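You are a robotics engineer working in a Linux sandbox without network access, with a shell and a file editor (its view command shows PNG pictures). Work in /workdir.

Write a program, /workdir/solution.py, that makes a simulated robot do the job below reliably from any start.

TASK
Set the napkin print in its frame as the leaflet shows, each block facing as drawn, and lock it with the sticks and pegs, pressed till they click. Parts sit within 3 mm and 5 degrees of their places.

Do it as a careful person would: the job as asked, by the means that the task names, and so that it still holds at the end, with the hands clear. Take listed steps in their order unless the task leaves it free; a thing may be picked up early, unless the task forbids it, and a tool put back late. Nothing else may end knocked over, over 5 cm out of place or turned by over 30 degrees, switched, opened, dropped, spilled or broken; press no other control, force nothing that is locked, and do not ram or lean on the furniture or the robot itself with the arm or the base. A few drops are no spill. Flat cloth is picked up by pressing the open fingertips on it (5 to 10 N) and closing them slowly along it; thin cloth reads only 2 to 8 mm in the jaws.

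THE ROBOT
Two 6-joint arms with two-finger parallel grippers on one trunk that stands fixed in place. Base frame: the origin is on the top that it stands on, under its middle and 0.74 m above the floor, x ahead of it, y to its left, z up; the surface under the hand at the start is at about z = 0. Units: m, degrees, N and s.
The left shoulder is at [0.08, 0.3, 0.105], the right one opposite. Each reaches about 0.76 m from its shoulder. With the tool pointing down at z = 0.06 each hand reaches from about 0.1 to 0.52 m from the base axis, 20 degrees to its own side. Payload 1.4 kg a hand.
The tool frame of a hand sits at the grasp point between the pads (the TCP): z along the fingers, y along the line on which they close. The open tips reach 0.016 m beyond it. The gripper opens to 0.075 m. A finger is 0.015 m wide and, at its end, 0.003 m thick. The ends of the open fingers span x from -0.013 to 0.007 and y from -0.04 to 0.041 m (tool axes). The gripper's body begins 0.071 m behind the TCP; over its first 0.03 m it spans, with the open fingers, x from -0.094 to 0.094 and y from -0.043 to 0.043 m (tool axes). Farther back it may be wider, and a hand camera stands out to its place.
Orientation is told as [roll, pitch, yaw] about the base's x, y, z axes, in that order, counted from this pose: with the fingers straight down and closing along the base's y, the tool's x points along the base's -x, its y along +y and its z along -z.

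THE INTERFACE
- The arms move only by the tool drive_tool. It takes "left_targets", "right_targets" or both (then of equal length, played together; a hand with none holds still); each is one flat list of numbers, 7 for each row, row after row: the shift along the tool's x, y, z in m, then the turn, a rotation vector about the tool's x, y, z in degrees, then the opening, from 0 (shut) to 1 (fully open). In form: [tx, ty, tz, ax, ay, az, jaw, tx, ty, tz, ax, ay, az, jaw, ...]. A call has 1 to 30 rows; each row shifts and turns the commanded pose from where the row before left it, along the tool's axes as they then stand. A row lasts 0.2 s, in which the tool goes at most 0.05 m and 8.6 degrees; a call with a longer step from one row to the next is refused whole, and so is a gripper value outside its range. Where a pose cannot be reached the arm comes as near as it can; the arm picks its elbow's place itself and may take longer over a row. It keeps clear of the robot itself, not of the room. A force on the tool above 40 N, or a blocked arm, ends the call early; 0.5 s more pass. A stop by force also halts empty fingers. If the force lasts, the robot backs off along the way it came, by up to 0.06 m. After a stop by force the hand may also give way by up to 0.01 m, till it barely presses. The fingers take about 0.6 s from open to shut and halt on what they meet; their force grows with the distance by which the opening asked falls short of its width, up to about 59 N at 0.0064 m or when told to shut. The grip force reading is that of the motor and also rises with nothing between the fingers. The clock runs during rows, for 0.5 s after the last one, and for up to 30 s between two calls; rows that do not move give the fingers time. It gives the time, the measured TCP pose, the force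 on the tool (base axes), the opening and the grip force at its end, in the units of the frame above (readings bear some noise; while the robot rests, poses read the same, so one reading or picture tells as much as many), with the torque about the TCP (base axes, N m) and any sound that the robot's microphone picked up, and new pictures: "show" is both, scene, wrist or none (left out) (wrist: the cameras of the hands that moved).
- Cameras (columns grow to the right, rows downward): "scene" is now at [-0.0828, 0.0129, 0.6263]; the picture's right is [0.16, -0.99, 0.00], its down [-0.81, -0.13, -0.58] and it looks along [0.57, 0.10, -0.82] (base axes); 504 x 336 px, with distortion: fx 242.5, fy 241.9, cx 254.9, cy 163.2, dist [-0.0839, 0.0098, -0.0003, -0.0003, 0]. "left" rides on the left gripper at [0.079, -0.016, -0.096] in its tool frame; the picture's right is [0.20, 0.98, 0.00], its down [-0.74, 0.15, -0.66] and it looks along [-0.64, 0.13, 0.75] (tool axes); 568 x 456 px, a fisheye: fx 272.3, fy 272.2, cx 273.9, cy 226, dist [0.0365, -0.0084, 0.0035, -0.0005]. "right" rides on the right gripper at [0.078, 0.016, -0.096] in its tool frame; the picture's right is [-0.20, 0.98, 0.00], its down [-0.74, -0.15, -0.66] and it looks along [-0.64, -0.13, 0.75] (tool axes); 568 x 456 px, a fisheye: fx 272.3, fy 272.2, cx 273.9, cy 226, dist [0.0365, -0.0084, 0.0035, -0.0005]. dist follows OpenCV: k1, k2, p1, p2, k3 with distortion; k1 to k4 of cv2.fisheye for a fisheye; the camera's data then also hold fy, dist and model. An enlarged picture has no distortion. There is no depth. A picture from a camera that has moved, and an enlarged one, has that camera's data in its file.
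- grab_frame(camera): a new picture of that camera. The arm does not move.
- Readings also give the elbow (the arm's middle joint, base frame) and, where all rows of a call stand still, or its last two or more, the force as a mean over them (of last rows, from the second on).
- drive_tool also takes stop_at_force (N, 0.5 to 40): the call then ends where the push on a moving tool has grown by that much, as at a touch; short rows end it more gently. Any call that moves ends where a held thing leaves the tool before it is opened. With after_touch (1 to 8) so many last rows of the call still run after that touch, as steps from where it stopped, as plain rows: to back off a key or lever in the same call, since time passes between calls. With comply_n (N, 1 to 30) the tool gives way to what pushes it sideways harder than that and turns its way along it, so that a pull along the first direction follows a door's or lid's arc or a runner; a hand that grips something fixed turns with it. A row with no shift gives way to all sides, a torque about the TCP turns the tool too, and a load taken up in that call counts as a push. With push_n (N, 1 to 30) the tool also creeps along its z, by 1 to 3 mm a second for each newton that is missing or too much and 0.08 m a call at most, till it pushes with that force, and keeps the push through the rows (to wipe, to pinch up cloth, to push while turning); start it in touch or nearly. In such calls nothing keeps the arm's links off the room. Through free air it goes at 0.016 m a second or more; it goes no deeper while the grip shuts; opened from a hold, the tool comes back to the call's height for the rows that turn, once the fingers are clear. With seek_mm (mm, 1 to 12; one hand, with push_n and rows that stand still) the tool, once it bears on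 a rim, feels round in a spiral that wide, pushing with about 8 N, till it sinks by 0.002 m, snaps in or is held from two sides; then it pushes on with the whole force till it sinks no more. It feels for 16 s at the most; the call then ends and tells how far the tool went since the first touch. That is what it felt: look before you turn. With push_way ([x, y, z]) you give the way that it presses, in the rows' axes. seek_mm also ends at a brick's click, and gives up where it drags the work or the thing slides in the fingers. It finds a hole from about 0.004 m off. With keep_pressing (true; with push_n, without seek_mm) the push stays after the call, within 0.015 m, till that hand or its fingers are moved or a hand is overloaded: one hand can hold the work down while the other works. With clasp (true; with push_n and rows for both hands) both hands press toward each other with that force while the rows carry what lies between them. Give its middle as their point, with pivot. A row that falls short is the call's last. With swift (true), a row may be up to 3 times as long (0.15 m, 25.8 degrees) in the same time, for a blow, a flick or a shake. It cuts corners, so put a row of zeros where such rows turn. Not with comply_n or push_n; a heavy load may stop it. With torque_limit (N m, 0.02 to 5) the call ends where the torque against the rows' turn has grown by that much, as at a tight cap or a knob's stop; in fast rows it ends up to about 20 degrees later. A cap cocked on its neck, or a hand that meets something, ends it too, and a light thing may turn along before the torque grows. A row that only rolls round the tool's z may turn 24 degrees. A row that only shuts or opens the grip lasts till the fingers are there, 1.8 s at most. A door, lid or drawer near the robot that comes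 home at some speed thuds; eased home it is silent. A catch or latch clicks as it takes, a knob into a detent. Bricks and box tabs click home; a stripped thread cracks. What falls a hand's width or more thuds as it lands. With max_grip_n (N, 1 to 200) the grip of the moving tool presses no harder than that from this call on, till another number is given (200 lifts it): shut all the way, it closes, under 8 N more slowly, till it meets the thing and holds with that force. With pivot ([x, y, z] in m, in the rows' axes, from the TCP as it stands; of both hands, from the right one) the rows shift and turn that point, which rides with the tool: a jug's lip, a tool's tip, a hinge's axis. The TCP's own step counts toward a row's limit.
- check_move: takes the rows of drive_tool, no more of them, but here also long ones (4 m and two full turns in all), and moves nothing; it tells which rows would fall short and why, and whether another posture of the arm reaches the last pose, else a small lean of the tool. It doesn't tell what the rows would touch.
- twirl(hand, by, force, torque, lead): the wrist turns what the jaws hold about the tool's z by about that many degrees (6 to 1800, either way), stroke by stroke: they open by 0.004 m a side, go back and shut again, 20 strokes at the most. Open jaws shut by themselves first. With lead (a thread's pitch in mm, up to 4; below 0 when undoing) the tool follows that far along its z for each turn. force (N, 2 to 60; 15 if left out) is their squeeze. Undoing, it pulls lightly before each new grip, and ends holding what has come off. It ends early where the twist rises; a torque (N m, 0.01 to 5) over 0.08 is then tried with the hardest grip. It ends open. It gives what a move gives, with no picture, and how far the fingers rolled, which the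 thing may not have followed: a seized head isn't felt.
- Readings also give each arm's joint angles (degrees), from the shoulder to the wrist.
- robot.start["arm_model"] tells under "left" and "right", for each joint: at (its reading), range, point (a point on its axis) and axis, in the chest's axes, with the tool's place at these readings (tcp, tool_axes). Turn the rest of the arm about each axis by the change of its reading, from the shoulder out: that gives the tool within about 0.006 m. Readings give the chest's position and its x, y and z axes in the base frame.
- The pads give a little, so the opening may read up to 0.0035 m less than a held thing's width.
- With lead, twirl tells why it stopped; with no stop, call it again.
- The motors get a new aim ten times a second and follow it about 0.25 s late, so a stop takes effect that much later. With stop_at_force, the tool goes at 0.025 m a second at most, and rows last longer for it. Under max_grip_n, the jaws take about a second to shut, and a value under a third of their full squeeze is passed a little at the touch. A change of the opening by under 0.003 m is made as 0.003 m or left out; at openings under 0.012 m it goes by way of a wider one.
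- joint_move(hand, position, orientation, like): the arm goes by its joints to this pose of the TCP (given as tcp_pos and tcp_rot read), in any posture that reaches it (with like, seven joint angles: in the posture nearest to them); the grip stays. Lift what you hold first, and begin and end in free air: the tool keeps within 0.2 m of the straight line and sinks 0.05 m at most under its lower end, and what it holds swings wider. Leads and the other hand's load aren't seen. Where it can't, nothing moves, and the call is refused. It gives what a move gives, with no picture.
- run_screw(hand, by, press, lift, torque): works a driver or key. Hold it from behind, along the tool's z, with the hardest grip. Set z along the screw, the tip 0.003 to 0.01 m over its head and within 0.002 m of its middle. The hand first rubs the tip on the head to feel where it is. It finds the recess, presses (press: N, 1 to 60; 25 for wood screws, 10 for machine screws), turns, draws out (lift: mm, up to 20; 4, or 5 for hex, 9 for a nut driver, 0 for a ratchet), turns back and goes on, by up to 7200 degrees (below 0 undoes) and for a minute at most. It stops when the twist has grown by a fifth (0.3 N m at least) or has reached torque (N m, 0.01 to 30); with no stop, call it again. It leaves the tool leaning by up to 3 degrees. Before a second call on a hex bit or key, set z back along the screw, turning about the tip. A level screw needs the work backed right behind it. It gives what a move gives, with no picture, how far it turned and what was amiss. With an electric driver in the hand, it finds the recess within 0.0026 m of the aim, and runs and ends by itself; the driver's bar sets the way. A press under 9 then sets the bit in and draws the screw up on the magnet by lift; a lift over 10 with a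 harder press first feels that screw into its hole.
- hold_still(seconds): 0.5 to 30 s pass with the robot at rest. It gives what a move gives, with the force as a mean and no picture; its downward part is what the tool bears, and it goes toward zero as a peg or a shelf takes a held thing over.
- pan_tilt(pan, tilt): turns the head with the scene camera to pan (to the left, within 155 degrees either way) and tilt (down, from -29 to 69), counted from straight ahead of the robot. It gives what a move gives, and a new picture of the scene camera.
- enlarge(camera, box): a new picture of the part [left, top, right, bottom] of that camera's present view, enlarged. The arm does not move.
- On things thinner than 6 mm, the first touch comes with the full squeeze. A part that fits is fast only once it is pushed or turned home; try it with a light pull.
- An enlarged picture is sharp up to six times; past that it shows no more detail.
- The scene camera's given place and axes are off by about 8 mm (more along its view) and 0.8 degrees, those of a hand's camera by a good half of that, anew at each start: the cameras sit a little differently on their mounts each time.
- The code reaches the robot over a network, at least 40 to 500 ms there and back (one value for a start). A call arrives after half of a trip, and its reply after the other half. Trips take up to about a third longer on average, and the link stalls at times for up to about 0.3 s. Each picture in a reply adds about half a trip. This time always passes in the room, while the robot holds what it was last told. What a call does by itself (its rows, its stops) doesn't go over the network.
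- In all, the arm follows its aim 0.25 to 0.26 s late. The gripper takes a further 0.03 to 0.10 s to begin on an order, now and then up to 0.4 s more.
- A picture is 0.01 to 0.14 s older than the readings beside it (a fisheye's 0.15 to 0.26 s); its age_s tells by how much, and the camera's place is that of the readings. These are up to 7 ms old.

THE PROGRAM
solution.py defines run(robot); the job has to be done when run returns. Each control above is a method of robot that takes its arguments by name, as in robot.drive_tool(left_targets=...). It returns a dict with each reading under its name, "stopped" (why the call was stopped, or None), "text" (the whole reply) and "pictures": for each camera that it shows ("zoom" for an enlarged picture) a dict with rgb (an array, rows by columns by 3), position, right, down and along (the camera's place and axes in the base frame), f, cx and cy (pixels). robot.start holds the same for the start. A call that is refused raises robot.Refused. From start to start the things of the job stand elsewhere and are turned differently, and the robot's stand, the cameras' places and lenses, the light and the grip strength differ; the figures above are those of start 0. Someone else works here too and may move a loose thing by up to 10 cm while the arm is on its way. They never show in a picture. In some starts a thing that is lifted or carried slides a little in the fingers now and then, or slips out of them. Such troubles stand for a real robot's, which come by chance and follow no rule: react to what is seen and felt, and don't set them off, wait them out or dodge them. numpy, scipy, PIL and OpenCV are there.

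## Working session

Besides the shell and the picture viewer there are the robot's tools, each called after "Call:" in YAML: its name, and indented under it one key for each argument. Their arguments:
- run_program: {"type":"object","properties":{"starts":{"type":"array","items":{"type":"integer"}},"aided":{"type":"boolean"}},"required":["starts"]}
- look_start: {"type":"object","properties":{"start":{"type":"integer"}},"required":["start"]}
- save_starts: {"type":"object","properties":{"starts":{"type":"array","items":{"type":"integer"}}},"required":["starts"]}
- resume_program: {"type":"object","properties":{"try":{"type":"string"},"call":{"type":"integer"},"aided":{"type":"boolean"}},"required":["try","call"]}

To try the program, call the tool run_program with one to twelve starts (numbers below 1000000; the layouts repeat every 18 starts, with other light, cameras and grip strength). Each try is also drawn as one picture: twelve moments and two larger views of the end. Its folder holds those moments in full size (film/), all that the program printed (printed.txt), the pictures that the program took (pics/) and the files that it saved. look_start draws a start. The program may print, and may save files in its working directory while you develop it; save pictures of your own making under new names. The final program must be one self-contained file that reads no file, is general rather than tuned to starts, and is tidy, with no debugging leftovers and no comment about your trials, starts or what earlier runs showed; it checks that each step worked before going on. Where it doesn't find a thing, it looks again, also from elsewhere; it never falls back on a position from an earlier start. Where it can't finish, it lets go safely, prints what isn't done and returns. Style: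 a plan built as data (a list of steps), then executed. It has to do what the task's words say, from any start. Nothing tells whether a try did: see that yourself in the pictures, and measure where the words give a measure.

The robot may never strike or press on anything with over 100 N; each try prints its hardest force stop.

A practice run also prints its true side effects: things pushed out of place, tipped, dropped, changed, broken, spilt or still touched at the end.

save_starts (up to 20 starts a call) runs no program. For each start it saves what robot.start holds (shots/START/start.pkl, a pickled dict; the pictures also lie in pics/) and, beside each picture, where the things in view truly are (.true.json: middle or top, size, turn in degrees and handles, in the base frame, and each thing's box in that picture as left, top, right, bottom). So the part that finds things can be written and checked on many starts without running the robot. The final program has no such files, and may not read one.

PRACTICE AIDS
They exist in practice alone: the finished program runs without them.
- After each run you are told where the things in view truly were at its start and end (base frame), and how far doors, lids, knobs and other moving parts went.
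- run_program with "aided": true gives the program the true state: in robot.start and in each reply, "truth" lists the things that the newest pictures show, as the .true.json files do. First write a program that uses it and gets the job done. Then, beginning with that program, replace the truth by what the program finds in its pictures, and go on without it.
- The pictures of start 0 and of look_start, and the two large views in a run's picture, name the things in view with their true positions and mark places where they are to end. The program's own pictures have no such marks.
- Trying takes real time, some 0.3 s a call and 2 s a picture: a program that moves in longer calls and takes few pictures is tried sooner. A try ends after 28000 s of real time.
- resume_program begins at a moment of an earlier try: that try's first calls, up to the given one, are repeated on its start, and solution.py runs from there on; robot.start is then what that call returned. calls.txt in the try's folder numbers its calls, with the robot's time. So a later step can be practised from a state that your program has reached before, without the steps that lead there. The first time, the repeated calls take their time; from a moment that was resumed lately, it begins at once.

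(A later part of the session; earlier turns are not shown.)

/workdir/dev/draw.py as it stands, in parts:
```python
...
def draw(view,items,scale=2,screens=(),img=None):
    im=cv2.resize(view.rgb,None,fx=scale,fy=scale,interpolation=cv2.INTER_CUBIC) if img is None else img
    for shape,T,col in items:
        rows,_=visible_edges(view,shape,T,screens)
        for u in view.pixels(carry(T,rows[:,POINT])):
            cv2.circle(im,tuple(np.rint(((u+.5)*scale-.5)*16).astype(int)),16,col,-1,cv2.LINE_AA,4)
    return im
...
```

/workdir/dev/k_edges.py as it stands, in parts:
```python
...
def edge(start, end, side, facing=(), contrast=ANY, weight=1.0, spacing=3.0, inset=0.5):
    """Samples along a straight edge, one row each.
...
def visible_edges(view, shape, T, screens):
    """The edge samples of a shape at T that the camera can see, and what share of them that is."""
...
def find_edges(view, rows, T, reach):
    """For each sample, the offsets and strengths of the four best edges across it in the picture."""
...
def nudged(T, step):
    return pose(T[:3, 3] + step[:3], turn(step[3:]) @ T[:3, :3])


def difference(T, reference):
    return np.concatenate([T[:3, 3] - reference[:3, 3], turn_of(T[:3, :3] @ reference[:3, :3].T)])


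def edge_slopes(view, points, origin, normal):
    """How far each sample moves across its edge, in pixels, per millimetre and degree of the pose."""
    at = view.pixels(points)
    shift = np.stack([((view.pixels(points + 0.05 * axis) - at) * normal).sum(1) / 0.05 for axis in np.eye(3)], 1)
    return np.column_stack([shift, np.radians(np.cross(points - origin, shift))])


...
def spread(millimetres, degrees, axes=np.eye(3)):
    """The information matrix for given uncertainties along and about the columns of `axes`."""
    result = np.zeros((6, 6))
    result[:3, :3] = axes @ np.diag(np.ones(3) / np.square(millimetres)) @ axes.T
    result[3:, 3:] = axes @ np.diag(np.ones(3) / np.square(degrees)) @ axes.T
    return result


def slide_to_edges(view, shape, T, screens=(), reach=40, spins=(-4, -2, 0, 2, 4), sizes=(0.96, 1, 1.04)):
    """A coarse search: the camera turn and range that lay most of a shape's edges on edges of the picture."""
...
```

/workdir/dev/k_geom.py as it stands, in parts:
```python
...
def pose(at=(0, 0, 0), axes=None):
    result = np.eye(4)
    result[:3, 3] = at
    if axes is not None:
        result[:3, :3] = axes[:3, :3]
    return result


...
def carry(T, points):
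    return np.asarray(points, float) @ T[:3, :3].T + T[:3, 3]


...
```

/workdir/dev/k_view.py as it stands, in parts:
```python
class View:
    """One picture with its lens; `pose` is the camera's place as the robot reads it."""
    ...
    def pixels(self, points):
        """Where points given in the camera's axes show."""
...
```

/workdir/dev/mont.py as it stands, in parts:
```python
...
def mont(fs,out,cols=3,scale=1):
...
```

```bash
cd /workdir; cat dev/k_edges.py dev/k_shapes.py
```

```text
class Solid:
    """A convex body."""

    def __init__(self, corners):
        hull = ConvexHull(corners)
        self.corners = np.asarray(corners, float)[hull.vertices]
        self.planes = np.unique(hull.equations.round(6), axis=0)
        self.middle = self.corners.mean(0)
        self.radius = np.linalg.norm(self.corners - self.middle, axis=1).max()

    def distance(self, points):
        return (points @ self.planes[:, :3].T + self.planes[:, 3]).max(-1)

    def hides(self, eye, points, grow):
        start = self.planes[:, :3] @ eye + self.planes[:, 3] - grow
        slope = (points - eye) @ self.planes[:, :3].T
        cross = -start / np.where(np.abs(slope) < 1e-9, 1e-9, slope)
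        enter = np.where(slope < 0, cross, 0).max(-1)
        leave = np.where(slope >= 0, cross, 1).min(-1)
        return enter < leave


def box(low, high):
    return Solid(list(itertools.product(*zip(low, high))))


ANY = (0.0, 0.0, 0.0)
BRIGHTER = (1.0, 1.0, 1.0)
DARKER = (-1.0, -1.0, -1.0)


def edge(start, end, side, facing=(), contrast=ANY, weight=1.0, spacing=3.0, inset=0.5):
    """Samples along a straight edge, one row each.

    The edge shows when every direction in `facing` points at the camera. `contrast` is how the
    colour changes when crossing it toward `side`.
    """
    start, end = np.array(start, float), np.array(end, float)
    count = max(1, round(np.linalg.norm(end - start) / spacing))
    points = start + np.outer((np.arange(count) + inset) / (count - 1 + 2 * inset), end - start)
    facing = np.ravel([*facing, ANY, ANY][:2])
    rest = np.concatenate([unit(end - start), unit(side), facing, unit(contrast), [weight]])
    return np.column_stack([points, np.tile(rest, (count, 1))])


POINT, ALONG, SIDE, FACE_A, FACE_B, CONTRAST = (slice(i, i + 3) for i in range(0, 18, 3))
WEIGHT = 18


def box_edges(low, high, weight=1.0, spacing=3.0):
    rows, limits = [], np.array([low, high], float)
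    for axis in range(3):
        a, b = (axis + 1) % 3, (axis + 2) % 3
        for i, j in itertools.product((0, 1), repeat=2):
            ends = limits.copy()
            ends[:, a], ends[:, b] = limits[i, a], limits[j, b]
            first, second = np.eye(3)[a] * (2 * i - 1), np.eye(3)[b] * (2 * j - 1)
            for facing, side, share in (((first, second), first - second, 0.5), ((first, -second), second, 1),
                                        ((-first, second), first, 1)):
                rows.append(edge(*ends, side, facing, ANY, weight * share, spacing, 1.0))
    return np.vstack(rows)


@dataclass
class Sighting:
    """A shape's pose in a camera's axes, with how well its edges matched."""
    pose: np.ndarray
    match: float = 0.0
    count: int = 0
    shown: float = 0.0
    information: np.ndarray = None


def visible_edges(view, shape, T, screens):
    """The edge samples of a shape at T that the camera can see, and what share of them that is."""
    eye = inv(T)[:3, 3]
    rows = shape.edges(eye)
    sight = unit(eye - rows[:, POINT])
    rows = rows[((sight * rows[:, FACE_A]).sum(1) >= 0) & ((sight * rows[:, FACE_B]).sum(1) >= 0)]
    for solid in shape.solids if len(shape.solids) > 1 else ():
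        rows = rows[~solid.hides(eye, rows[:, POINT], -0.4)]
    total = max(len(rows), 1)
    rows = rows[view.inside(view.pixels(carry(T, rows[:, POINT])))]
    for solid, S, grow in screens:
        if len(rows):
            local = inv(S)
            rows = rows[~solid.hides(local[:3, 3], carry(local @ T, rows[:, POINT]), grow)]
    return rows, len(rows) / total


def project_edges(view, rows, T):
    points = carry(T, rows[:, POINT])
    at = view.pixels(points)
    along = unit(view.pixels(points + 0.2 * rows[:, ALONG] @ T[:3, :3].T) - at)
    normal = along[:, ::-1] * [1, -1]
    side = view.pixels(points + 0.2 * rows[:, SIDE] @ T[:3, :3].T) - at
    return at, along, normal * np.where((normal * side).sum(1, keepdims=True) < 0, -1, 1)


def edge_response(rows, gradient):
    contrast = rows[:, CONTRAST].reshape(len(rows), *[1] * (gradient.ndim - 2), 3)
    return np.where(np.any(contrast, -1), (gradient * contrast).sum(-1), np.linalg.norm(gradient, axis=-1))


def find_edges(view, rows, T, reach):
    """For each sample, the offsets and strengths of the four best edges across it in the picture."""
    at, along, normal = project_edges(view, rows, T)
    steps = np.arange(-reach - 2, reach + 3)
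    grid = (at[:, None, None] + steps[:, None, None] * normal[:, None, None]
            + np.array([-1.2, 0, 1.2])[:, None] * along[:, None, None])
    profile = view.sample(grid).mean(2)
    response = edge_response(rows, (profile[:, 2:] - profile[:, :-2]) / 2)
    before, peak, after = response[:, :-2], response[:, 1:-1], response[:, 2:]
    strength = np.where((peak > before) & (peak >= after), peak, 0)
    offset = steps[2:-2] + np.clip((before - after) / (2 * (before - 2 * peak + after) - 1e-9), -0.5, 0.5)
    best = np.argsort(-strength, 1)[:, :4]
    strength, offset = np.take_along_axis(strength, best, 1), np.take_along_axis(offset, best, 1)
    return at, normal, offset, np.clip((strength - 0.012) / 0.07, 0, 1) * (0.6 + 0.4 * strength / (strength[:, :1] + 1e-6))


def nudged(T, step):
    return pose(T[:3, 3] + step[:3], turn(step[3:]) @ T[:3, :3])


def difference(T, reference):
    return np.concatenate([T[:3, 3] - reference[:3, 3], turn_of(T[:3, :3] @ reference[:3, :3].T)])


def edge_slopes(view, points, origin, normal):
    """How far each sample moves across its edge, in pixels, per millimetre and degree of the pose."""
    at = view.pixels(points)
    shift = np.stack([((view.pixels(points + 0.05 * axis) - at) * normal).sum(1) / 0.05 for axis in np.eye(3)], 1)
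    return np.column_stack([shift, np.radians(np.cross(points - origin, shift))])


def fit(view, shape, T, prior, screens=(), reaches=(10, 5, 3), anchor=None):
    """Moves a shape from T (camera axes) onto its edges; `prior` is the information that holds it at `anchor`."""
    anchor = T if anchor is None else anchor
    for reach in reaches:
        rows, shown = visible_edges(view, shape, T, screens)
        if len(rows) < 8:
            return Sighting(T, information=prior)
        at, normal, offsets, strengths = find_edges(view, rows, T, reach)
        slopes = edge_slopes(view, carry(T, rows[:, POINT]), T[:3, 3], normal)
        index, start, step = np.arange(len(rows)), T, np.zeros(6)
        away = difference(start, anchor)
        for scale in np.geomspace(0.6 * reach, max(0.7, 0.2 * reach), 6):
            errors = offsets - (slopes @ step)[:, None]
            merits = strengths / (1 + (errors / scale) ** 2) ** 2
            best = merits.argmax(1)
            weights = merits[index, best] * rows[:, WEIGHT] / max(scale, 1.0) ** 2
            information = (slopes * weights[:, None]).T @ slopes
            step = np.linalg.solve(information + prior, slopes.T @ (weights * offsets[index, best]) - prior @ away)
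        T = nudged(start, step)
    close = (strengths * np.exp(-((offsets - (slopes @ step)[:, None]) / 1.5) ** 2)).max(1)
    return Sighting(T, float(np.average(close, weights=rows[:, WEIGHT])), len(rows), shown, information)


def spread(millimetres, degrees, axes=np.eye(3)):
    """The information matrix for given uncertainties along and about the columns of `axes`."""
    result = np.zeros((6, 6))
    result[:3, :3] = axes @ np.diag(np.ones(3) / np.square(millimetres)) @ axes.T
    result[3:, 3:] = axes @ np.diag(np.ones(3) / np.square(degrees)) @ axes.T
    return result


def slide_to_edges(view, shape, T, screens=(), reach=40, spins=(-4, -2, 0, 2, 4), sizes=(0.96, 1, 1.04)):
    """A coarse search: the camera turn and range that lay most of a shape's edges on edges of the picture."""
    rows, _ = visible_edges(view, shape, T, screens)
    if len(rows) < 8:
        return T
    rows = rows[::max(1, len(rows) // 160)]
    smooth = cv2.GaussianBlur(view.log, (0, 0), 1.3)
    gradients = np.dstack([cv2.Sobel(smooth, cv2.CV_32F, *way) / 8 for way in ((1, 0), (0, 1))]) * view.valid[..., None]
    sight = unit(carry(T, rows[:, POINT]).mean(0))
    middle = view.pixels(sight * 100)
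    shifts = np.array(list(itertools.product(np.arange(-reach, reach + 1, 3), repeat=2)), float)
    turns = turn(np.degrees(np.cross(sight, view.rays(middle + shifts))))
    best = (-1, T)
    for spin, size in itertools.product(spins, sizes):
        trial = shifted(turned(T, sight * spin, sight * 0), sight * (size - 1) * np.linalg.norm(T[:3, 3]))
        normal = project_edges(view, rows, trial)[2]
        at = view.pixels(np.einsum("sij,nj->nsi", turns, carry(trial, rows[:, POINT])))
        index = np.clip(np.rint(at), 0, view.size - 1).astype(int)
        found = gradients[index[..., 1], index[..., 0]]
        across = found[..., :3] * normal[:, None, :1] + found[..., 3:] * normal[:, None, 1:]
        score = rows[:, WEIGHT] @ np.clip(edge_response(rows, across), 0, 0.07)
        if score.max() > best[0]:
            best = (score.max(), pose(axes=turns[score.argmax()]) @ trial)
    return best[1]


class Shape:
    """A rigid thing: the edges by which it is seen and the convex solids that it fills."""

    def __init__(self, rows, solids):
        self.rows, self.solids = np.vstack(rows), solids
        self.corners = np.vstack([solid.corners for solid in solids])
        self.half = np.abs(self.corners).max(0)

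    def edges(self, eye):
        return self.rows


def leaf(start, end, width):
    start, end, t = np.array(start, float), np.array(end, float), np.arange(12) / 6
    across = unit(end - start)[::-1] * [1, -1]
    return start + np.outer(1 - np.abs(1 - t), end - start) + np.outer(width * np.sin(np.pi * t), across)


def bar(left, bottom, right, top):
    return np.array([(left, bottom), (right, bottom), (right, top), (left, top)], float)


def ring(centre, radius, contrast):
    ways = [turn(a * Z) @ X for a in range(0, 360, 24)]
    return [edge(centre + radius * u - 0.1 * np.cross(Z, u), centre + radius * u + 0.1 * np.cross(Z, u), u, [Z],
                 contrast) for u in ways]


class Block(Shape):
    """A wooden printing block with a raised, inked pattern on its +z face."""

    def __init__(self, length, width, ink, contrast, pattern):
        self.ink, self.pattern = ink, pattern
        half = np.array([length / 2 - 0.2, width / 2 - 0.2, 11.6])
        self.wood = box_edges(-half, half - 1.2 * Z, 0.6, 2.5 if length < 50 else 3.5)
        rows = [self.wood]
        for outline in pattern:
            for a, b in zip(outline, np.roll(outline, -1, 0)):
                out = unit([b[1] - a[1], a[0] - b[0], 0])
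                rows += [edge((*a, z), (*b, z), out, (Z, side), contrast) for z, side in ((11.6, -out), (10.4, out))]
        super().__init__(rows, [box(-half, half)])


def border_block(length):
    leaves = [leaf((x, -9.5), (x, 5.5), 4) for x in range(6 - length // 2, length // 2, 12)]
    return Block(length, 24, "blue", (1, 0.7, 0.1), [bar(1 - length / 2, 6.5, length / 2 - 1, 10.5)] + leaves)


def corner_block():
    angle_bar = np.array([(-10.5, -11), (-6.5, -11), (-6.5, 6.5), (11, 6.5), (11, 10.5), (-10.5, 10.5)])
    return Block(24, 24, "red", (0.3, 1, 0.7), [angle_bar, leaf((-5, 5), (9.2, -9.2), 5)])


def flower_block():
    leaves = [leaf((x, side * 1.1), (x + 14, side * 17), 3.5) for x in (-36, -22, -8) for side in (1, -1)]
    ways = [(turn(a * Z) @ X)[:2] for a in range(36, 360, 72)]
    petals = [leaf((28.2, 0) + 3.5 * u, (28.2, 0) + 16.1 * u, 4.75) for u in ways]
    return Block(96, 48, "green", (1, 0.5, 0.5), [bar(-42.2, -1, 13, 1)] + leaves + petals)


def stick(length):
    half = np.array([length / 2, 5, 9])
    return Shape([box_edges(-half, half, 1, 2.5)], [box(-half, half)])


class Peg(Shape):
    """A turned brass peg; its pilot points along -z."""

    PROFILE = ((-23.5, 2.8), (-22.2, 3.8), (-16.6, 3.8), (-16.5, 5.3), (-2.5, 5.9), (10.5, 5.9), (10.6, 10.3),
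               (21.3, 10.3), (23.5, 6.5))
    GOLD = (0.0, 0.3, 1.0)

    def __init__(self):
        ways = [turn(a * Z) @ X for a in range(0, 360, 30)]
        parts = (self.PROFILE[:3], self.PROFILE[3:6], self.PROFILE[6:])
        super().__init__([np.zeros((0, 19))], [Solid([r * u + z * Z for z, r in part for u in ways]) for part in parts])

    def edges(self, eye):
        rows, bearing, distance = [], heading(eye), math.hypot(*eye[:2])
        for (z0, r0), (z1, r1) in zip(self.PROFILE, self.PROFILE[1:]):
            if z1 - z0 > 3:
                limb = math.degrees(math.acos(np.clip((r0 + (r1 - r0) * (eye[2] - z0) / (z1 - z0)) / distance, -1, 1)))
                for u in turn(np.outer([bearing - limb, bearing + limb], Z)) @ X:
                    rows.append(edge(r0 * u + z0 * Z, r1 * u + z1 * Z, u, (), self.GOLD, 1, 1.6))
        for (z, r), way, arc in ((self.PROFILE[0], -1, 3), (self.PROFILE[6], -1, 7), (self.PROFILE[7], 1, 7)):
            side = bearing + (180 if way * (eye[2] - z) > 0 else 0)
            for a in np.linspace(-75, 75, 2 * arc + 1):
                if r < 4 or abs(a) > 40 or (way > 0 and abs(eye[2] - z) > 0.3 * distance):
                    u = turn((side + a) * Z) @ X
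                    point, along = r * u + z * Z, 0.1 * np.cross(Z, u)
                    rows.append(edge(point - along, point + along, way * Z, (), self.GOLD))
        if abs(eye[2]) <= 0.3 * distance:
            across = 5 * turn((bearing + 90) * Z) @ X
            rows.append(edge(23.5 * Z - across, 23.5 * Z + across, Z, (), self.GOLD, 1, 1.6))
        return np.vstack(rows)


# The frame's axes: x away from the robot, y to the left, z up from its underside.
FRAME_INNER, FRAME_OUTER, FLOOR, RIM = np.array([61.5, 85.5]), np.array([71.5, 95.5]), 9.9, 19.0
HOLES = np.array([(-51.6, 13.0, FLOOR), (13.0, -75.6, FLOOR)])


def frame_shape():
    rows, solids = [], [box((*-FRAME_OUTER, 0), (*FRAME_OUTER, FLOOR))]
    for hole in HOLES:
        rows += ring(hole, 4.5, BRIGHTER)
    for out in (X, -X, Y, -Y):
        along = np.abs(np.cross(Z, out))

        def line(half, z):
            middle, arm = out * (half @ np.abs(out[:2])) + z * Z, along * (half @ along[:2] - 1)
            return middle - arm, middle + arm

        for ends, side, facing, contrast, weight in (
                (line(FRAME_INNER + 0.1, RIM), out, -out, BRIGHTER, 1), (line(FRAME_INNER, FLOOR - 0.2), -out, -out, BRIGHTER, 1),
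                (line(FRAME_OUTER - 0.2, RIM), -out, out, BRIGHTER, 1), (line(FRAME_OUTER, 0), out, out, BRIGHTER, 0.4),
                (line(FRAME_INNER, RIM), out, out, ANY, 0.15), (line(FRAME_OUTER, RIM), out, -out, ANY, 0.25)):
            rows.append(edge(*ends, side, [facing], contrast, weight, 4))
        inner = FRAME_INNER * np.abs(out[:2]) + FRAME_OUTER * along[:2]
        solids.append(Solid([p for half in (inner, FRAME_OUTER) for z in (FLOOR, RIM) for p in line(half + along[:2], z)]))
    return Shape(rows, solids)


# The board's axes: as the frame's, from the middle of its underside. It carries a rack for the pegs.
BOARD_HALF, BOARD_TOP = np.array([135.0, 400.0]), 9.0
RACK_LOW, RACK_HIGH = np.array([45.0, -370, BOARD_TOP]), np.array([85.0, -270, 21])
RACK_HOLES = np.array([(65.0, -295, 21), (65.0, -345, 21)])
FRAME_ON_BOARD = pose((-35, 0, BOARD_TOP))


def board_shape():
    felt = bar(*(4 - BOARD_HALF), *(BOARD_HALF - 4))
    rows = [edge((*a, BOARD_TOP), (*b, BOARD_TOP), (b[1] - a[1], a[0] - b[0], 0), [Z], (1, 0.6, 0.1), 1, 6)
            for a, b in zip(felt, np.roll(felt, -1, 0))]
    rows += [box_edges(RACK_LOW, RACK_HIGH, 0.6, 4)] + ring(RACK_HOLES[0], 4.7, BRIGHTER) + ring(RACK_HOLES[1], 4.7, BRIGHTER)
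    return Shape(rows, [box((*-BOARD_HALF, 0), (*BOARD_HALF, BOARD_TOP)), box(RACK_LOW, RACK_HIGH)])


class Group:
    """Several shapes at fixed poses, seen as one."""

    def __init__(self, members):
        self.members = members
        self.solids = [Solid(carry(T, solid.corners)) for shape, T in members for solid in shape.solids]

    def edges(self, eye):
        rows = [shape.edges(carry(inv(T), eye)).copy() for shape, T in self.members]
        for own, (_, T) in zip(rows, self.members):
            own[:, POINT] = carry(T, own[:, POINT])
            for columns in (ALONG, SIDE, FACE_A, FACE_B):
                own[:, columns] = own[:, columns] @ T[:3, :3].T
        return np.vstack(rows)


SHAPES = {"corner": corner_block(), "short border": border_block(48), "long border": border_block(96),
          "flower": flower_block(), "short stick": stick(95), "long stick": stick(170), "peg": Peg()}
FRAME, BOARD = frame_shape(), board_shape()
```

```bash
cd /workdir; cat dev/load.py dev/draw.py dev/mont.py dev/hand0.py; cat /tmp/a.py; ls /tmp/*.py /tmp/*.pkl; ls runs
```

```text
import os
for f in os.environ.get('PARTS','k_geom k_kin k_view k_edges k_shapes').split()+['draw']: exec(open(f'/workdir/dev/{f}.py').read())
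from PIL import Image
def pic(path):
    d=json.load(open(path+'.json'));d['rgb']=np.array(Image.open(path+'.png').convert('RGB'));return d
KIND={'corner block':'corner','long border block':'long border','short border block':'short border','flower block':'flower','long locking stick':'long stick','short locking stick':'short stick','taper peg':'peg'}
def truth(i):
    T={}
    for c in ('scene','left','right'):
        for t in json.load(open(f'/workdir/shots/{i%18}/pics/000_{c}.true.json'))['things']: T[(t['name'],tuple(t['centre']))]=t
    return list(T.values())
def board_of(i): return pose([*np.array([t for t in truth(i) if 'board' in t['name']][0]['centre'][:2])*1000,0])
import sys; sys.path.insert(0,'/workdir/dev')
from mont import mont
import pickle, json, glob, time
np.set_printoptions(suppress=True,precision=2,linewidth=170)
def draw(view,items,scale=2,screens=(),img=None):
    im=cv2.resize(view.rgb,None,fx=scale,fy=scale,interpolation=cv2.INTER_CUBIC) if img is None else img
    for shape,T,col in items:
        rows,_=visible_edges(view,shape,T,screens)
        for u in view.pixels(carry(T,rows[:,POINT])):
            cv2.circle(im,tuple(np.rint(((u+.5)*scale-.5)*16).astype(int)),16,col,-1,cv2.LINE_AA,4)
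    return im
def ortho(view,T,lo,hi,res=.2,z=0):
    xs=np.arange(lo[0],hi[0],res);ys=np.arange(hi[1],lo[1],-res)
    g=np.stack([*np.meshgrid(xs,ys),np.full((len(ys),len(xs)),z)],-1)
    return view.sample(view.pixels(carry(T,g)),view.rgb)
def grid(im,lo,hi,res,step=10):
    im=im.copy()
    for x in np.arange(np.ceil(lo[0]/step)*step,hi[0],step):
        c=int(round((x-lo[0])/res)); im[:,c]=im[:,c]*.5+np.array([127,0,127]); cv2.putText(im,'%g'%x,(c+2,10),0,.35,(255,255,255))
    for y in np.arange(np.ceil(lo[1]/step)*step,hi[1],step):
        c=min(int(round((hi[1]-y)/res)),len(im)-1); im[c]=im[c]*.5+np.array([127,0,127]); cv2.putText(im,'%g'%y,(2,c-2),0,.35,(255,255,255))
    return im
class Sh:
    def __init__(s,rows,solids=()): s.rows=rows;s.solids=solids
    def edges(s,eye): return s.rows
def bundle(make,params,shots,iters=4,free=None,prior=None,reach=3,sig=3.,screens=None):
    """shots: list of [view,T]; make(**params)->shape whose edges(eye) keep their count"""
    free=free or list(params); params=dict(params)
    for it in range(iters):
        sh=make(**params); n=len(free); H=np.eye(n)/sig**2; g=np.zeros(n); ms=[]
        for k,s in enumerate(shots):
            v=s[0]; P=spread(30,10) if prior is None else prior; sc=screens[k] if screens else ()
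            f=fit(v,sh,s[1],P,sc,reaches=(reach,3)); s[1]=T=f.pose; ms.append(f.match)
            eye=inv(T)[:3,3]; all_=sh.edges(eye)
            tag=Sh(np.column_stack([all_,np.arange(len(all_))]),sh.solids)
            rows,_=visible_edges(v,tag,T,sc); idx=rows[:,-1].astype(int)
            at,nrm,off,st=find_edges(v,rows,T,reach)
            m=st/(1+(off/(.5*reach))**2)**2; b=m.argmax(1); i=np.arange(len(rows)); w=m[i,b]*rows[:,WEIGHT]; r=off[i,b]
            A=edge_slopes(v,carry(T,rows[:,POINT]),T[:3,3],nrm)
            B=np.stack([((v.pixels(carry(T,make(**{**params,p:params[p]+.002}).edges(eye)[idx][:,POINT]))-at)*nrm).sum(1)/.002 for p in free],1)
            AA=np.linalg.inv((A*w[:,None]).T@A+P); BA=(B*w[:,None]).T@A
            H+=(B*w[:,None]).T@B-BA@AA@BA.T; g+=B.T@(w*r)-BA@AA@(A.T@(w*r))
        d=np.linalg.solve(H,g)
        for p,x in zip(free,d): params[p]+=x
    print({p:(round(float(params[p]),2),round(float(s),2)) for p,s in zip(free,np.sqrt(np.diag(np.linalg.inv(H))))},np.round(ms,2))
    return params
import sys
from PIL import Image, ImageDraw
def mont(fs,out,cols=3,scale=1):
    ims=[Image.open(f).convert('RGB') if isinstance(f,str) else Image.fromarray(f) for f in fs]
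    w=int(max(i.width for i in ims)*scale);h=int(max(i.height for i in ims)*scale)
    cols=min(cols,len(ims))
    W=Image.new('RGB',(w*cols,h*((len(ims)+cols-1)//cols)))
    for k,i in enumerate(ims):
        i=i.resize((int(i.width*scale),int(i.height*scale)),Image.LANCZOS)
        if isinstance(fs[k],str): ImageDraw.Draw(i).text((2,2),fs[k].split('/')[-1],fill=(255,255,0))
        W.paste(i,((k%cols)*w,(k//cols)*h))
    W.save(out)
if __name__=='__main__':
    mont(sys.argv[3:],'/workdir/pics/m.png',int(sys.argv[1]),float(sys.argv[2]))
import pickle
np.set_printoptions(suppress=True,precision=1,linewidth=150)
def between(A,B,step=25.,spin=6.):
    d,a=apart(A,B); n=max(1,math.ceil(max(d/step,a/spin)))
    w=turn_of(B[:3,:3]@A[:3,:3].T)
    return [pose(A[:3,3]+(B[:3,3]-A[:3,3])*k/n,turn(w*k/n)@A[:3,:3]) for k in range(1,n+1)]
def tool(at,yaw=0,pitch=0,roll=0): return pose(at,turn(yaw*Z)@turn(-pitch*Y)@turn(roll*X)@DOWN)
class H0:
    def __init__(s,robot,side):
        s.robot=robot;s.side=side;s.k=Linkage(robot.start['arm_model'][side],np.array(robot.start['chest position']))
        s.take(robot.start);s.aim=s.at.copy();s.jaw=75.
    def take(s,r):
        s.r=r;h=s.side
        s.at=pose(np.array(r[h+'_tcp_pos'])*1000,Rotation.from_euler('xyz',r[h+'_tcp_rot'],degrees=True).as_matrix()@DOWN)
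        s.q=np.array(r[h+'_joint angles'])[s.k.used];s.F=np.array(r.get(h+'_mean force',r[h+'_force']));s.w=r[h+'_width']*1000
    def follow(s,poses,say=True,**kw):
        for i in range(0,len(poses),30):
            rows=[];A=s.aim
            for B in poses[i:i+30]:
                D=inv(A)@B;rows+=[*(D[:3,3]/1000),*turn_of(D),s.jaw/75];A=B
            r=s.robot.drive_tool(**{s.side+'_targets':[float(v) for v in rows]},**kw);s.take(r);s.aim=A
            if r['stopped']: break
        if say: print(s.side,'aim',s.aim[:3,3],'err',s.at[:3,3]-s.aim[:3,3],turn_of(s.at[:3,:3]@s.aim[:3,:3].T),'F',s.F,'w',s.w,r['stopped'],'t',r['time'])
        if r['stopped']: s.aim=s.at.copy()
        return r
    def move(s,T,still=0,step=25.,**kw): return s.follow(between(s.aim,T,step)+[T]*still,**kw)
    def by(s,d,**kw): return s.move(shifted(s.aim,d),**kw)
    def travel(s,T,**kw):
        a,b=s.k.inverse(s.aim),s.k.inverse(T)
        assert s.k.margin(b)>1,b
        n=1
        while True:
            P=[s.k.forward(a+(b-a)*k/n) for k in range(n+1)]
            if all(apart(u,v)[0]<35 and apart(u,v)[1]<7.5 for u,v in zip(P,P[1:])): break
            n+=1
        return s.follow(P[1:]+[T],**kw)
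LOG=[]
def keep(**e):
    LOG.append(e); pickle.dump(LOG,open('log.pkl','wb'))
def plain(r): return {k:v for k,v in r.items() if k not in('pictures','text')}
exec(open('/workdir/dev/load.py').read())
def fing(w):
    def mk(x1=6.5,x0=-5.5,t0=2.8,t1=6.8,t2=24.,xs=-29.,gap=0.,zk=-14.,x2=6.5,inn=0.):
        rows=[];sol=[]
        for s in(1,-1):
            y=lambda t:s*(w/2+gap+t);n=s*Y
            e=lambda a,b,side,f,wt=1:rows.append(edge(a,b,side,f,BRIGHTER,wt,np.linalg.norm(np.subtract(a,b))/8))
            # the straight side: inner edge (silhouette when the pad is hidden), outer edge
            e((x1,y(0),14),(x1,y(inn),zk),-n,[n]);e((x1,y(inn),zk),(x2,y(inn*2),-40),-n,[n])
            e((x1,y(t0+.2),14),(x1,y(t1),-14),n,[-n]);e((x1,y(t1+(t2-t1)*2/57),-16),(x2,y(t1+(t2-t1)*36/57),-50),n,[-n])
            # slanted side
            e((x0-2,y(0),13.5),(xs,y(inn),-14),-n,[-n]);e((xs,y(inn),-14),(xs-20,y(inn*2),-34),-n,[-n])
            rows.append(edge((x1-.6,y(.7),16),(x1-.6,y(t0-.7),16),Z,(),BRIGHTER,3,.7))
            e((x1-1,y(0),16),(x0+1,y(0),16),-n,[-n],.5)
        return Sh(np.vstack(rows))
    return mk
ims=[];all_=[]
for st in (13,27,50):
    L=pickle.load(open(f'runs/007_start{st}/log.pkl','rb'))
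    for e in L[1:]:
        if e['tag']!='jaw': continue
        h=e['h'];v=View(e['zoom']);vf=View(e['full']);r=e['r'];at=pose(np.array(r[h+'_tcp_pos'])*1000,Rotation.from_euler('xyz',r[h+'_tcp_rot'],degrees=True).as_matrix()@DOWN)
        w=r[h+'_width']*1000;T0=inv(vf.pose)@at;sh=fing(w)()
        T=slide_to_edges(vf,sh,T0,reach=18,spins=(0,));T=pose(T[:3,3],T0)
        s=fit(v,sh,T,spread(4,.5),reaches=(12,8,5,3),anchor=T0)
        print(st,h,w,round(s.match,2),difference(inv(s.pose),inv(T0)))
        if st!=27: ims.append(draw(v,[(sh,s.pose,(0,255,0))],1))
mont(ims,'pics/m.png',6,.6)
mont([ims[0],ims[1],ims[5]],'pics/m2.png',3,1.2)
/tmp/a.py
/tmp/b.py
/tmp/blk.pkl
/tmp/cal.pkl
/tmp/fits.pkl
002_start0
003_start1
003_start20
003_start3
003_start41
004_start0
005_start0
006_start0
007_start13
007_start27
007_start50
```

View /workdir/start0/pics/000_scene.png

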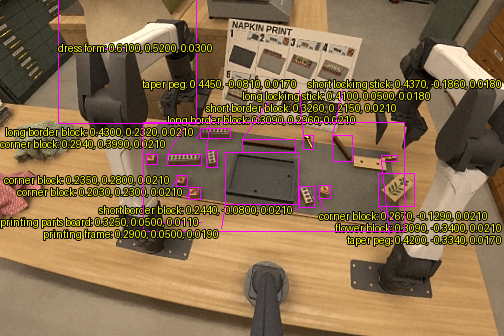

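```bash
cd /workdir; cat dev/e4.py; time python /tmp/a.py; cat /tmp/b.py | head -60
```

```text
def run(robot):
    H={h:H0(robot,h) for h in('left','right')}
    rng=np.random.default_rng(3)
    keep(tag='start',start={k:v for k,v in robot.start.items()})
    def snap(A,tag,box=None):
        r=A.move(A.aim,still=2,show='wrist',say=False)
        e=dict(tag=tag,h=A.side,r=plain(r),full=r['pictures'][A.side],aim=A.aim)
        if box: e['zoom']=robot.enlarge(camera=A.side,box=box)['pictures']['zoom']
        keep(**e)
    for h,s in (('left',1),('right',-1)):
        A=H[h]
        for x,y,z,yaw,pitch,roll in ((330,300,90,0,0,0),(300,120,80,0,0,0),(300,60,70,-60,0,0),(260,40,70,-130,0,0),(330,80,70,40,0,0),(360,20,80,-30,25,0),(330,0,90,-40,45,0),(280,100,70,-30,-15,0),(300,100,80,0,0,35),(300,100,80,-30,0,-35),(220,200,70,-80,0,0),(250,330,70,80,0,0),(390,300,70,60,10,0),(400,200,80,-30,10,0),(300,120,80,0,0,0)):
            T=tool([x,s*y,z],s*yaw,pitch,s*roll)
            if A.k.margin(A.k.inverse(T))<3: print('skip',h,x,y);continue
            A.travel(T,say=False);snap(A,'cal')
        A.travel(tool([130,s*130,50],-s*100),say=False)
        for j in (75,40,12):
            A.jaw=j;A.move(A.aim,say=False);snap(A,'jaw',[170,130,380,300])
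        A.jaw=75
        A.travel(tool([300,s*380,100],s*15),say=False)
13 left 75.0 0.56 [-1.8  -0.74 -0.57  0.19  0.06 -0.2 ]
13 left 40.0 0.45 [-2.43 -0.43  0.34  0.13  0.1  -0.22]
13 left 12.0 0.43 [-2.29 -0.71  0.4  -0.13  0.08  0.05]
13 right 75.0 0.56 [ 2.94  1.66 -4.53 -0.22  0.16  0.27]
13 right 40.0 0.48 [ 2.71  1.17 -4.13 -0.35  0.15  0.18]
13 right 12.0 0.44 [ 1.37  1.5  -1.4   0.05  0.08  0.15]
27 left 75.0 0.64 [-1.11  2.72  4.51 -0.07  0.25  0.15]
27 left 39.9 0.49 [-1.21  2.54  5.14 -0.24  0.11  0.19]
27 left 12.1 0.42 [-0.5   2.68  4.38 -0.15  0.06  0.24]
27 right 75.0 0.55 [-1.98  0.01 -0.09 -0.11  0.05  0.2 ]
27 right 39.9 0.47 [-2.45 -0.21  0.33  0.02  0.07  0.02]
27 right 12.1 0.43 [-2.63 -0.53  0.67 -0.01  0.07 -0.1 ]
50 left 75.1 0.53 [-1.79 -2.92 -4.66  0.29  0.21 -0.21]
50 left 40.0 0.42 [-3.12 -2.34 -1.08 -0.15 -0.01 -0.01]
50 left 11.9 0.46 [-3.53 -2.76 -1.03 -0.16  0.08 -0.04]
50 right 75.1 0.5 [ 2.47  2.28 -2.75 -0.29 -0.12  0.28]
50 right 40.0 0.54 [ 1.77  2.22 -3.93  0.22  0.27 -0.31]
50 right 11.9 0.47 [ 0.43  1.71 -0.83  0.07  0.09 -0.26]
exec(open('/workdir/dev/load.py').read())
from scipy.optimize import least_squares
res=pickle.load(open('/tmp/cal.pkl','rb'))
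def torque(k,q):
    F=k.frames(q);cs=[(1,(k.points[1]+k.points[2])/2,1.3),(2,(k.points[2]+k.points[3])/2,1.),(3,k.points[4],.45),(5,(k.points[5]+k.tool[:3,3])/2,.7)]
    t=np.zeros(6)
    for j in range(6):
        P=F[j];a=P[:3,:3]@k.axes[j];o=carry(P,k.points[j])
        t[j]=sum(a@np.cross(carry(F[i],c)-o,-Z*m*9.81)/1000 for i,c,m in cs if i>=j)
    return t
for st in(13,27,50):
  for h in('left','right'):
    k=Linkage(res[st][h],np.array([0,0,.105]));E=[e for e in res[st,h] if e['match']>.6]
    Q=[k.inverse(e['at']) for e in E];TQ=[torque(k,q) for q in Q];M0=[inv(k.forward(q))@e['Cr'] for q,e in zip(Q,E)]
    for mode in(0,1,2):
        def r(x,full=False):
            o=[]
            for q,t,m,e in zip(Q,TQ,M0,E):
                dq=x[:6]+(x[12:18]*t if mode==1 else 0)
                C=(nudged(pose(),x[12:18]) if mode==2 else pose())@k.forward(q+dq)@nudged(m,x[6:12]);P=pose(Z*150)
                o.append(difference(C@P,e['C']@P))
            o=np.array(o)
            return o if full else np.concatenate([(o/[1,1,1,.3,.3,.3]).ravel(),x[:6]/3,x[6:9]/4,x[9:12]/.5,x[12:]/(1 if mode==1 else np.array([5,5,5,1,1,1]))])
        x=least_squares(r,np.zeros(18),loss='soft_l1').x
        print(st,h,mode,'rms',r(x,True).std(0),'off',x[:6],'mount',x[6:12],x[12:] if mode else '')
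real	0m3.501s
user	0m3.232s
sys	0m0.284s
```

View /workdir/pics/m2.png

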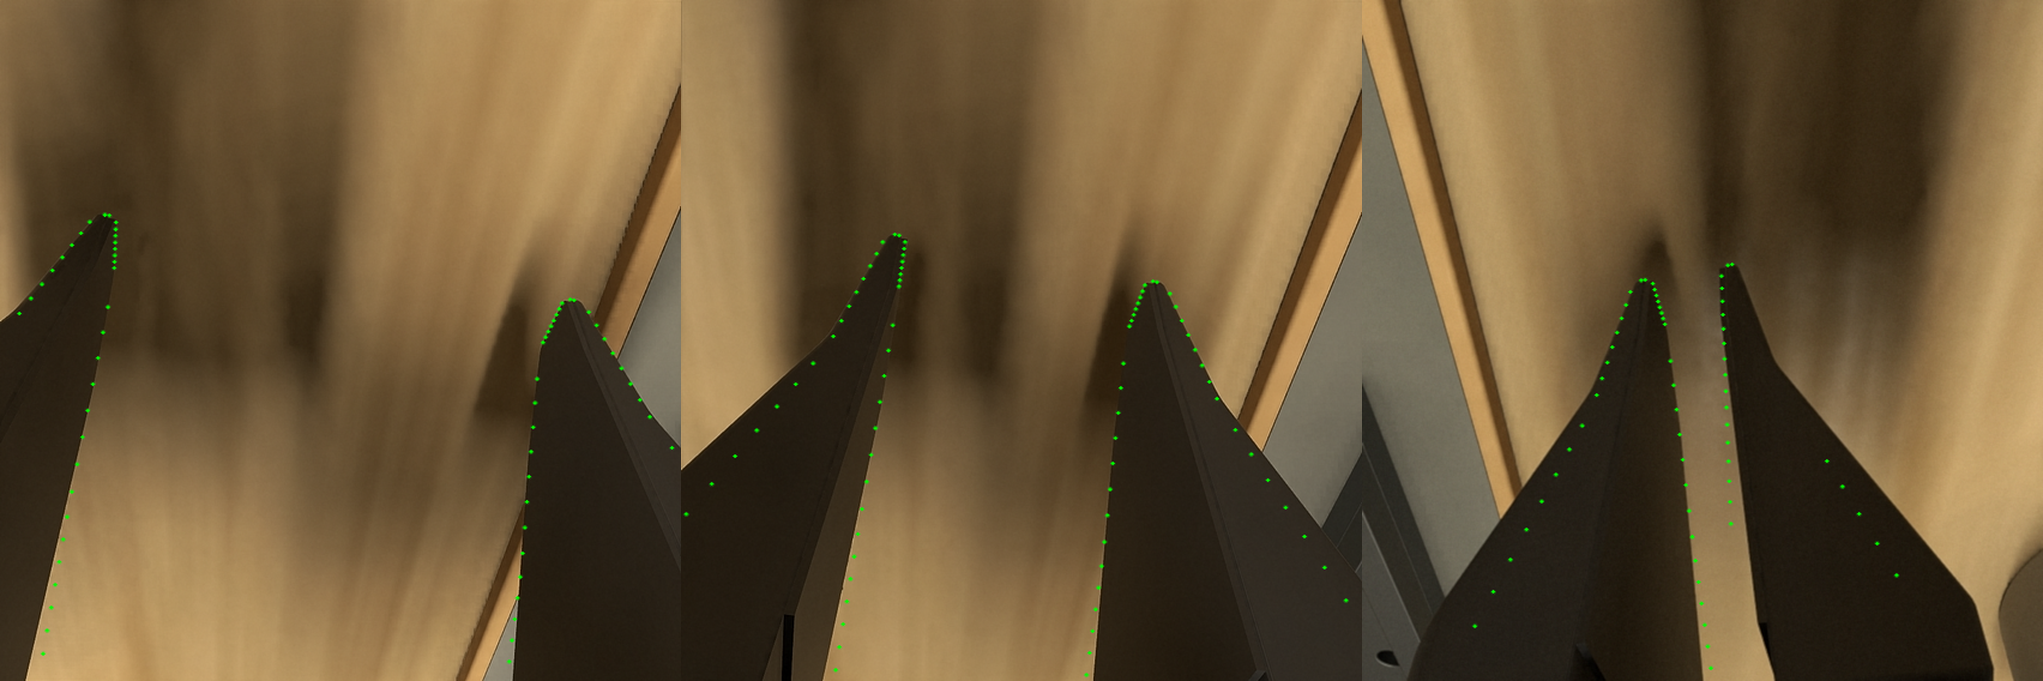

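```bash
cd /workdir; cat > /tmp/a.py <<'E'
exec(open('/workdir/dev/load.py').read())
P0=dict(x1=6.5,x0=-6.5,t0=2.9,t1=6.3,t2=23.,zk=-9.,xs=-27.,xf=-48.,xo=5.5,xo2=5.5,gap=0.,zt=16.,inn=0.)
def fing(w,x1,x0,t0,t1,t2,zk,xs,xf,xo,xo2,gap,zt,inn):
    rows=[]
    for s in(1,-1):
        y=lambda t:s*(w/2+gap+t);n=s*Y
        e=lambda a,b,side,f,wt=1,c=8:rows.append(edge(a,b,side,f,BRIGHTER,wt,np.linalg.norm(np.subtract(a,b))/c))
        e((x1,y(0),14),(x1,y(inn),-35),-n,[n],1,16)
        e((xo,y(t0),14),(xo,y(t1),zk),n,[-n]);e((xo,y(t1),zk),(xo2,y(t2),-45),n,[-n])
        e((x0-1,y(0),14),(xs,y(0),-14),-n,[-n]);e((xs,y(0),-14),(xf,y(0),-34),-n,[-n])
        e((x1-.6,y(.7),zt),(x1-.6,y(t0-1),zt),Z,(),3,3)
        e((x1-2,y(0),zt),(x0+2,y(0),zt),-n,[-n],.7)
    return Sh(np.vstack(rows))
G=[]
for st in (13,27,50):
    L=pickle.load(open(f'runs/007_start{st}/log.pkl','rb'))
    for h in('left','right'):
        S=[]
        for e in L[1:]:
            if e['tag']!='jaw' or e['h']!=h: continue
            v=View(e['zoom']);vf=View(e['full']);r=e['r'];at=pose(np.array(r[h+'_tcp_pos'])*1000,Rotation.from_euler('xyz',r[h+'_tcp_rot'],degrees=True).as_matrix()@DOWN)
            w=r[h+'_width']*1000;T0=inv(vf.pose)@at;S.append((v,w))
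            if w>70:
                sh=fing(w,**P0);T=slide_to_edges(vf,sh,T0,reach=18,spins=(0,));T=pose(T[:3,3],T0)
                T1=fit(v,sh,T,spread(4,.5),reaches=(12,8,5,3),anchor=T0).pose;TT=T0
        G.append([S,T1,TT])
P=dict(P0);free=[p for p in P if p not in('x1','zt')]
for it,reach in enumerate([14,10,8,6,4,3,3,3]):
    n=len(free);H=np.eye(n+6*len(G))*0;g=np.zeros(len(H));H[:n,:n]=np.eye(n)/9;ms=[]
    for k,(S,T,T0) in enumerate(G):
        sl=slice(n+6*k,n+6*k+6);pr=spread(3.5,.4);H[sl,sl]+=pr;g[sl]-=pr@difference(T,T0)
        for v,w in S:
            sh=fing(w,**P);tag=Sh(np.column_stack([sh.rows,np.arange(len(sh.rows))]))
            rows,_=visible_edges(v,tag,T,());idx=rows[:,-1].astype(int)
            at,nrm,off,st=find_edges(v,rows,T,reach)
            m=st/(1+(off/(.5*reach))**2)**2;b=m.argmax(1);i=np.arange(len(rows));wt=m[i,b]*rows[:,WEIGHT];r=off[i,b]
            ms.append(np.average((st*np.exp(-(off/1.5)**2)).max(1),weights=rows[:,WEIGHT]))
            J=np.zeros((len(rows),len(H)));J[:,sl]=edge_slopes(v,carry(T,rows[:,POINT]),T[:3,3],nrm)
            J[:,:n]=np.stack([((v.pixels(carry(T,fing(w,**{**P,p:P[p]+.002}).rows[idx][:,POINT]))-at)*nrm).sum(1)/.002 for p in free],1)
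            H+=(J*wt[:,None]).T@J;g+=J.T@(wt*r)
    d=np.linalg.solve(H,g)
    for p,x in zip(free,d):P[p]+=x
    for k in range(len(G)):G[k][1]=nudged(G[k][1],d[n+6*k:n+6*k+6])
sd=np.sqrt(np.diag(np.linalg.inv(H)))
print({p:(round(float(P[p]),2),round(float(s),2)) for p,s in zip(free,sd)},np.round(ms,2))
for S,T,T0 in G: print(difference(inv(T),inv(T0)))
ims=[draw(v,[(fing(w,**P),G[k][1],(0,255,0))],1) for k,j in((0,0),(0,1),(1,2)) for v,w in [G[k][0][j]]]
mont(ims,'pics/m2.png',3,1.1)
E
python /tmp/a.py
```

```text
{'x0': (-7.21, 0.2), 't0': (2.75, 0.07), 't1': (7.36, 0.07), 't2': (21.06, 0.17), 'zk': (-11.87, 0.23), 'xs': (-28.47, 0.19), 'xf': (-37.28, 0.33), 'xo': (6.41, 0.1), 'xo2': (6.64, 0.26), 'gap': (0.2, 0.03), 'inn': (1.78, 0.07)} [0.72 0.69 0.7  0.69 0.78 0.79 0.83 0.77 0.72 0.75 0.76 0.71 0.73 0.76 0.76 0.71 0.77 0.74]
[-0.75 -0.89 -0.69  0.23 -0.27 -0.33]
[ 2.37  4.12 -5.3   0.51  0.52  0.82]
[-0.25  2.7   4.38 -0.12 -0.01  0.22]
[-1.72 -1.4  -0.99 -0.56  0.17 -0.15]
[-1.47 -2.85 -5.39  0.3   0.27 -0.13]
[ 3.27  3.33 -4.38  0.6  -0.12 -0.16]
```

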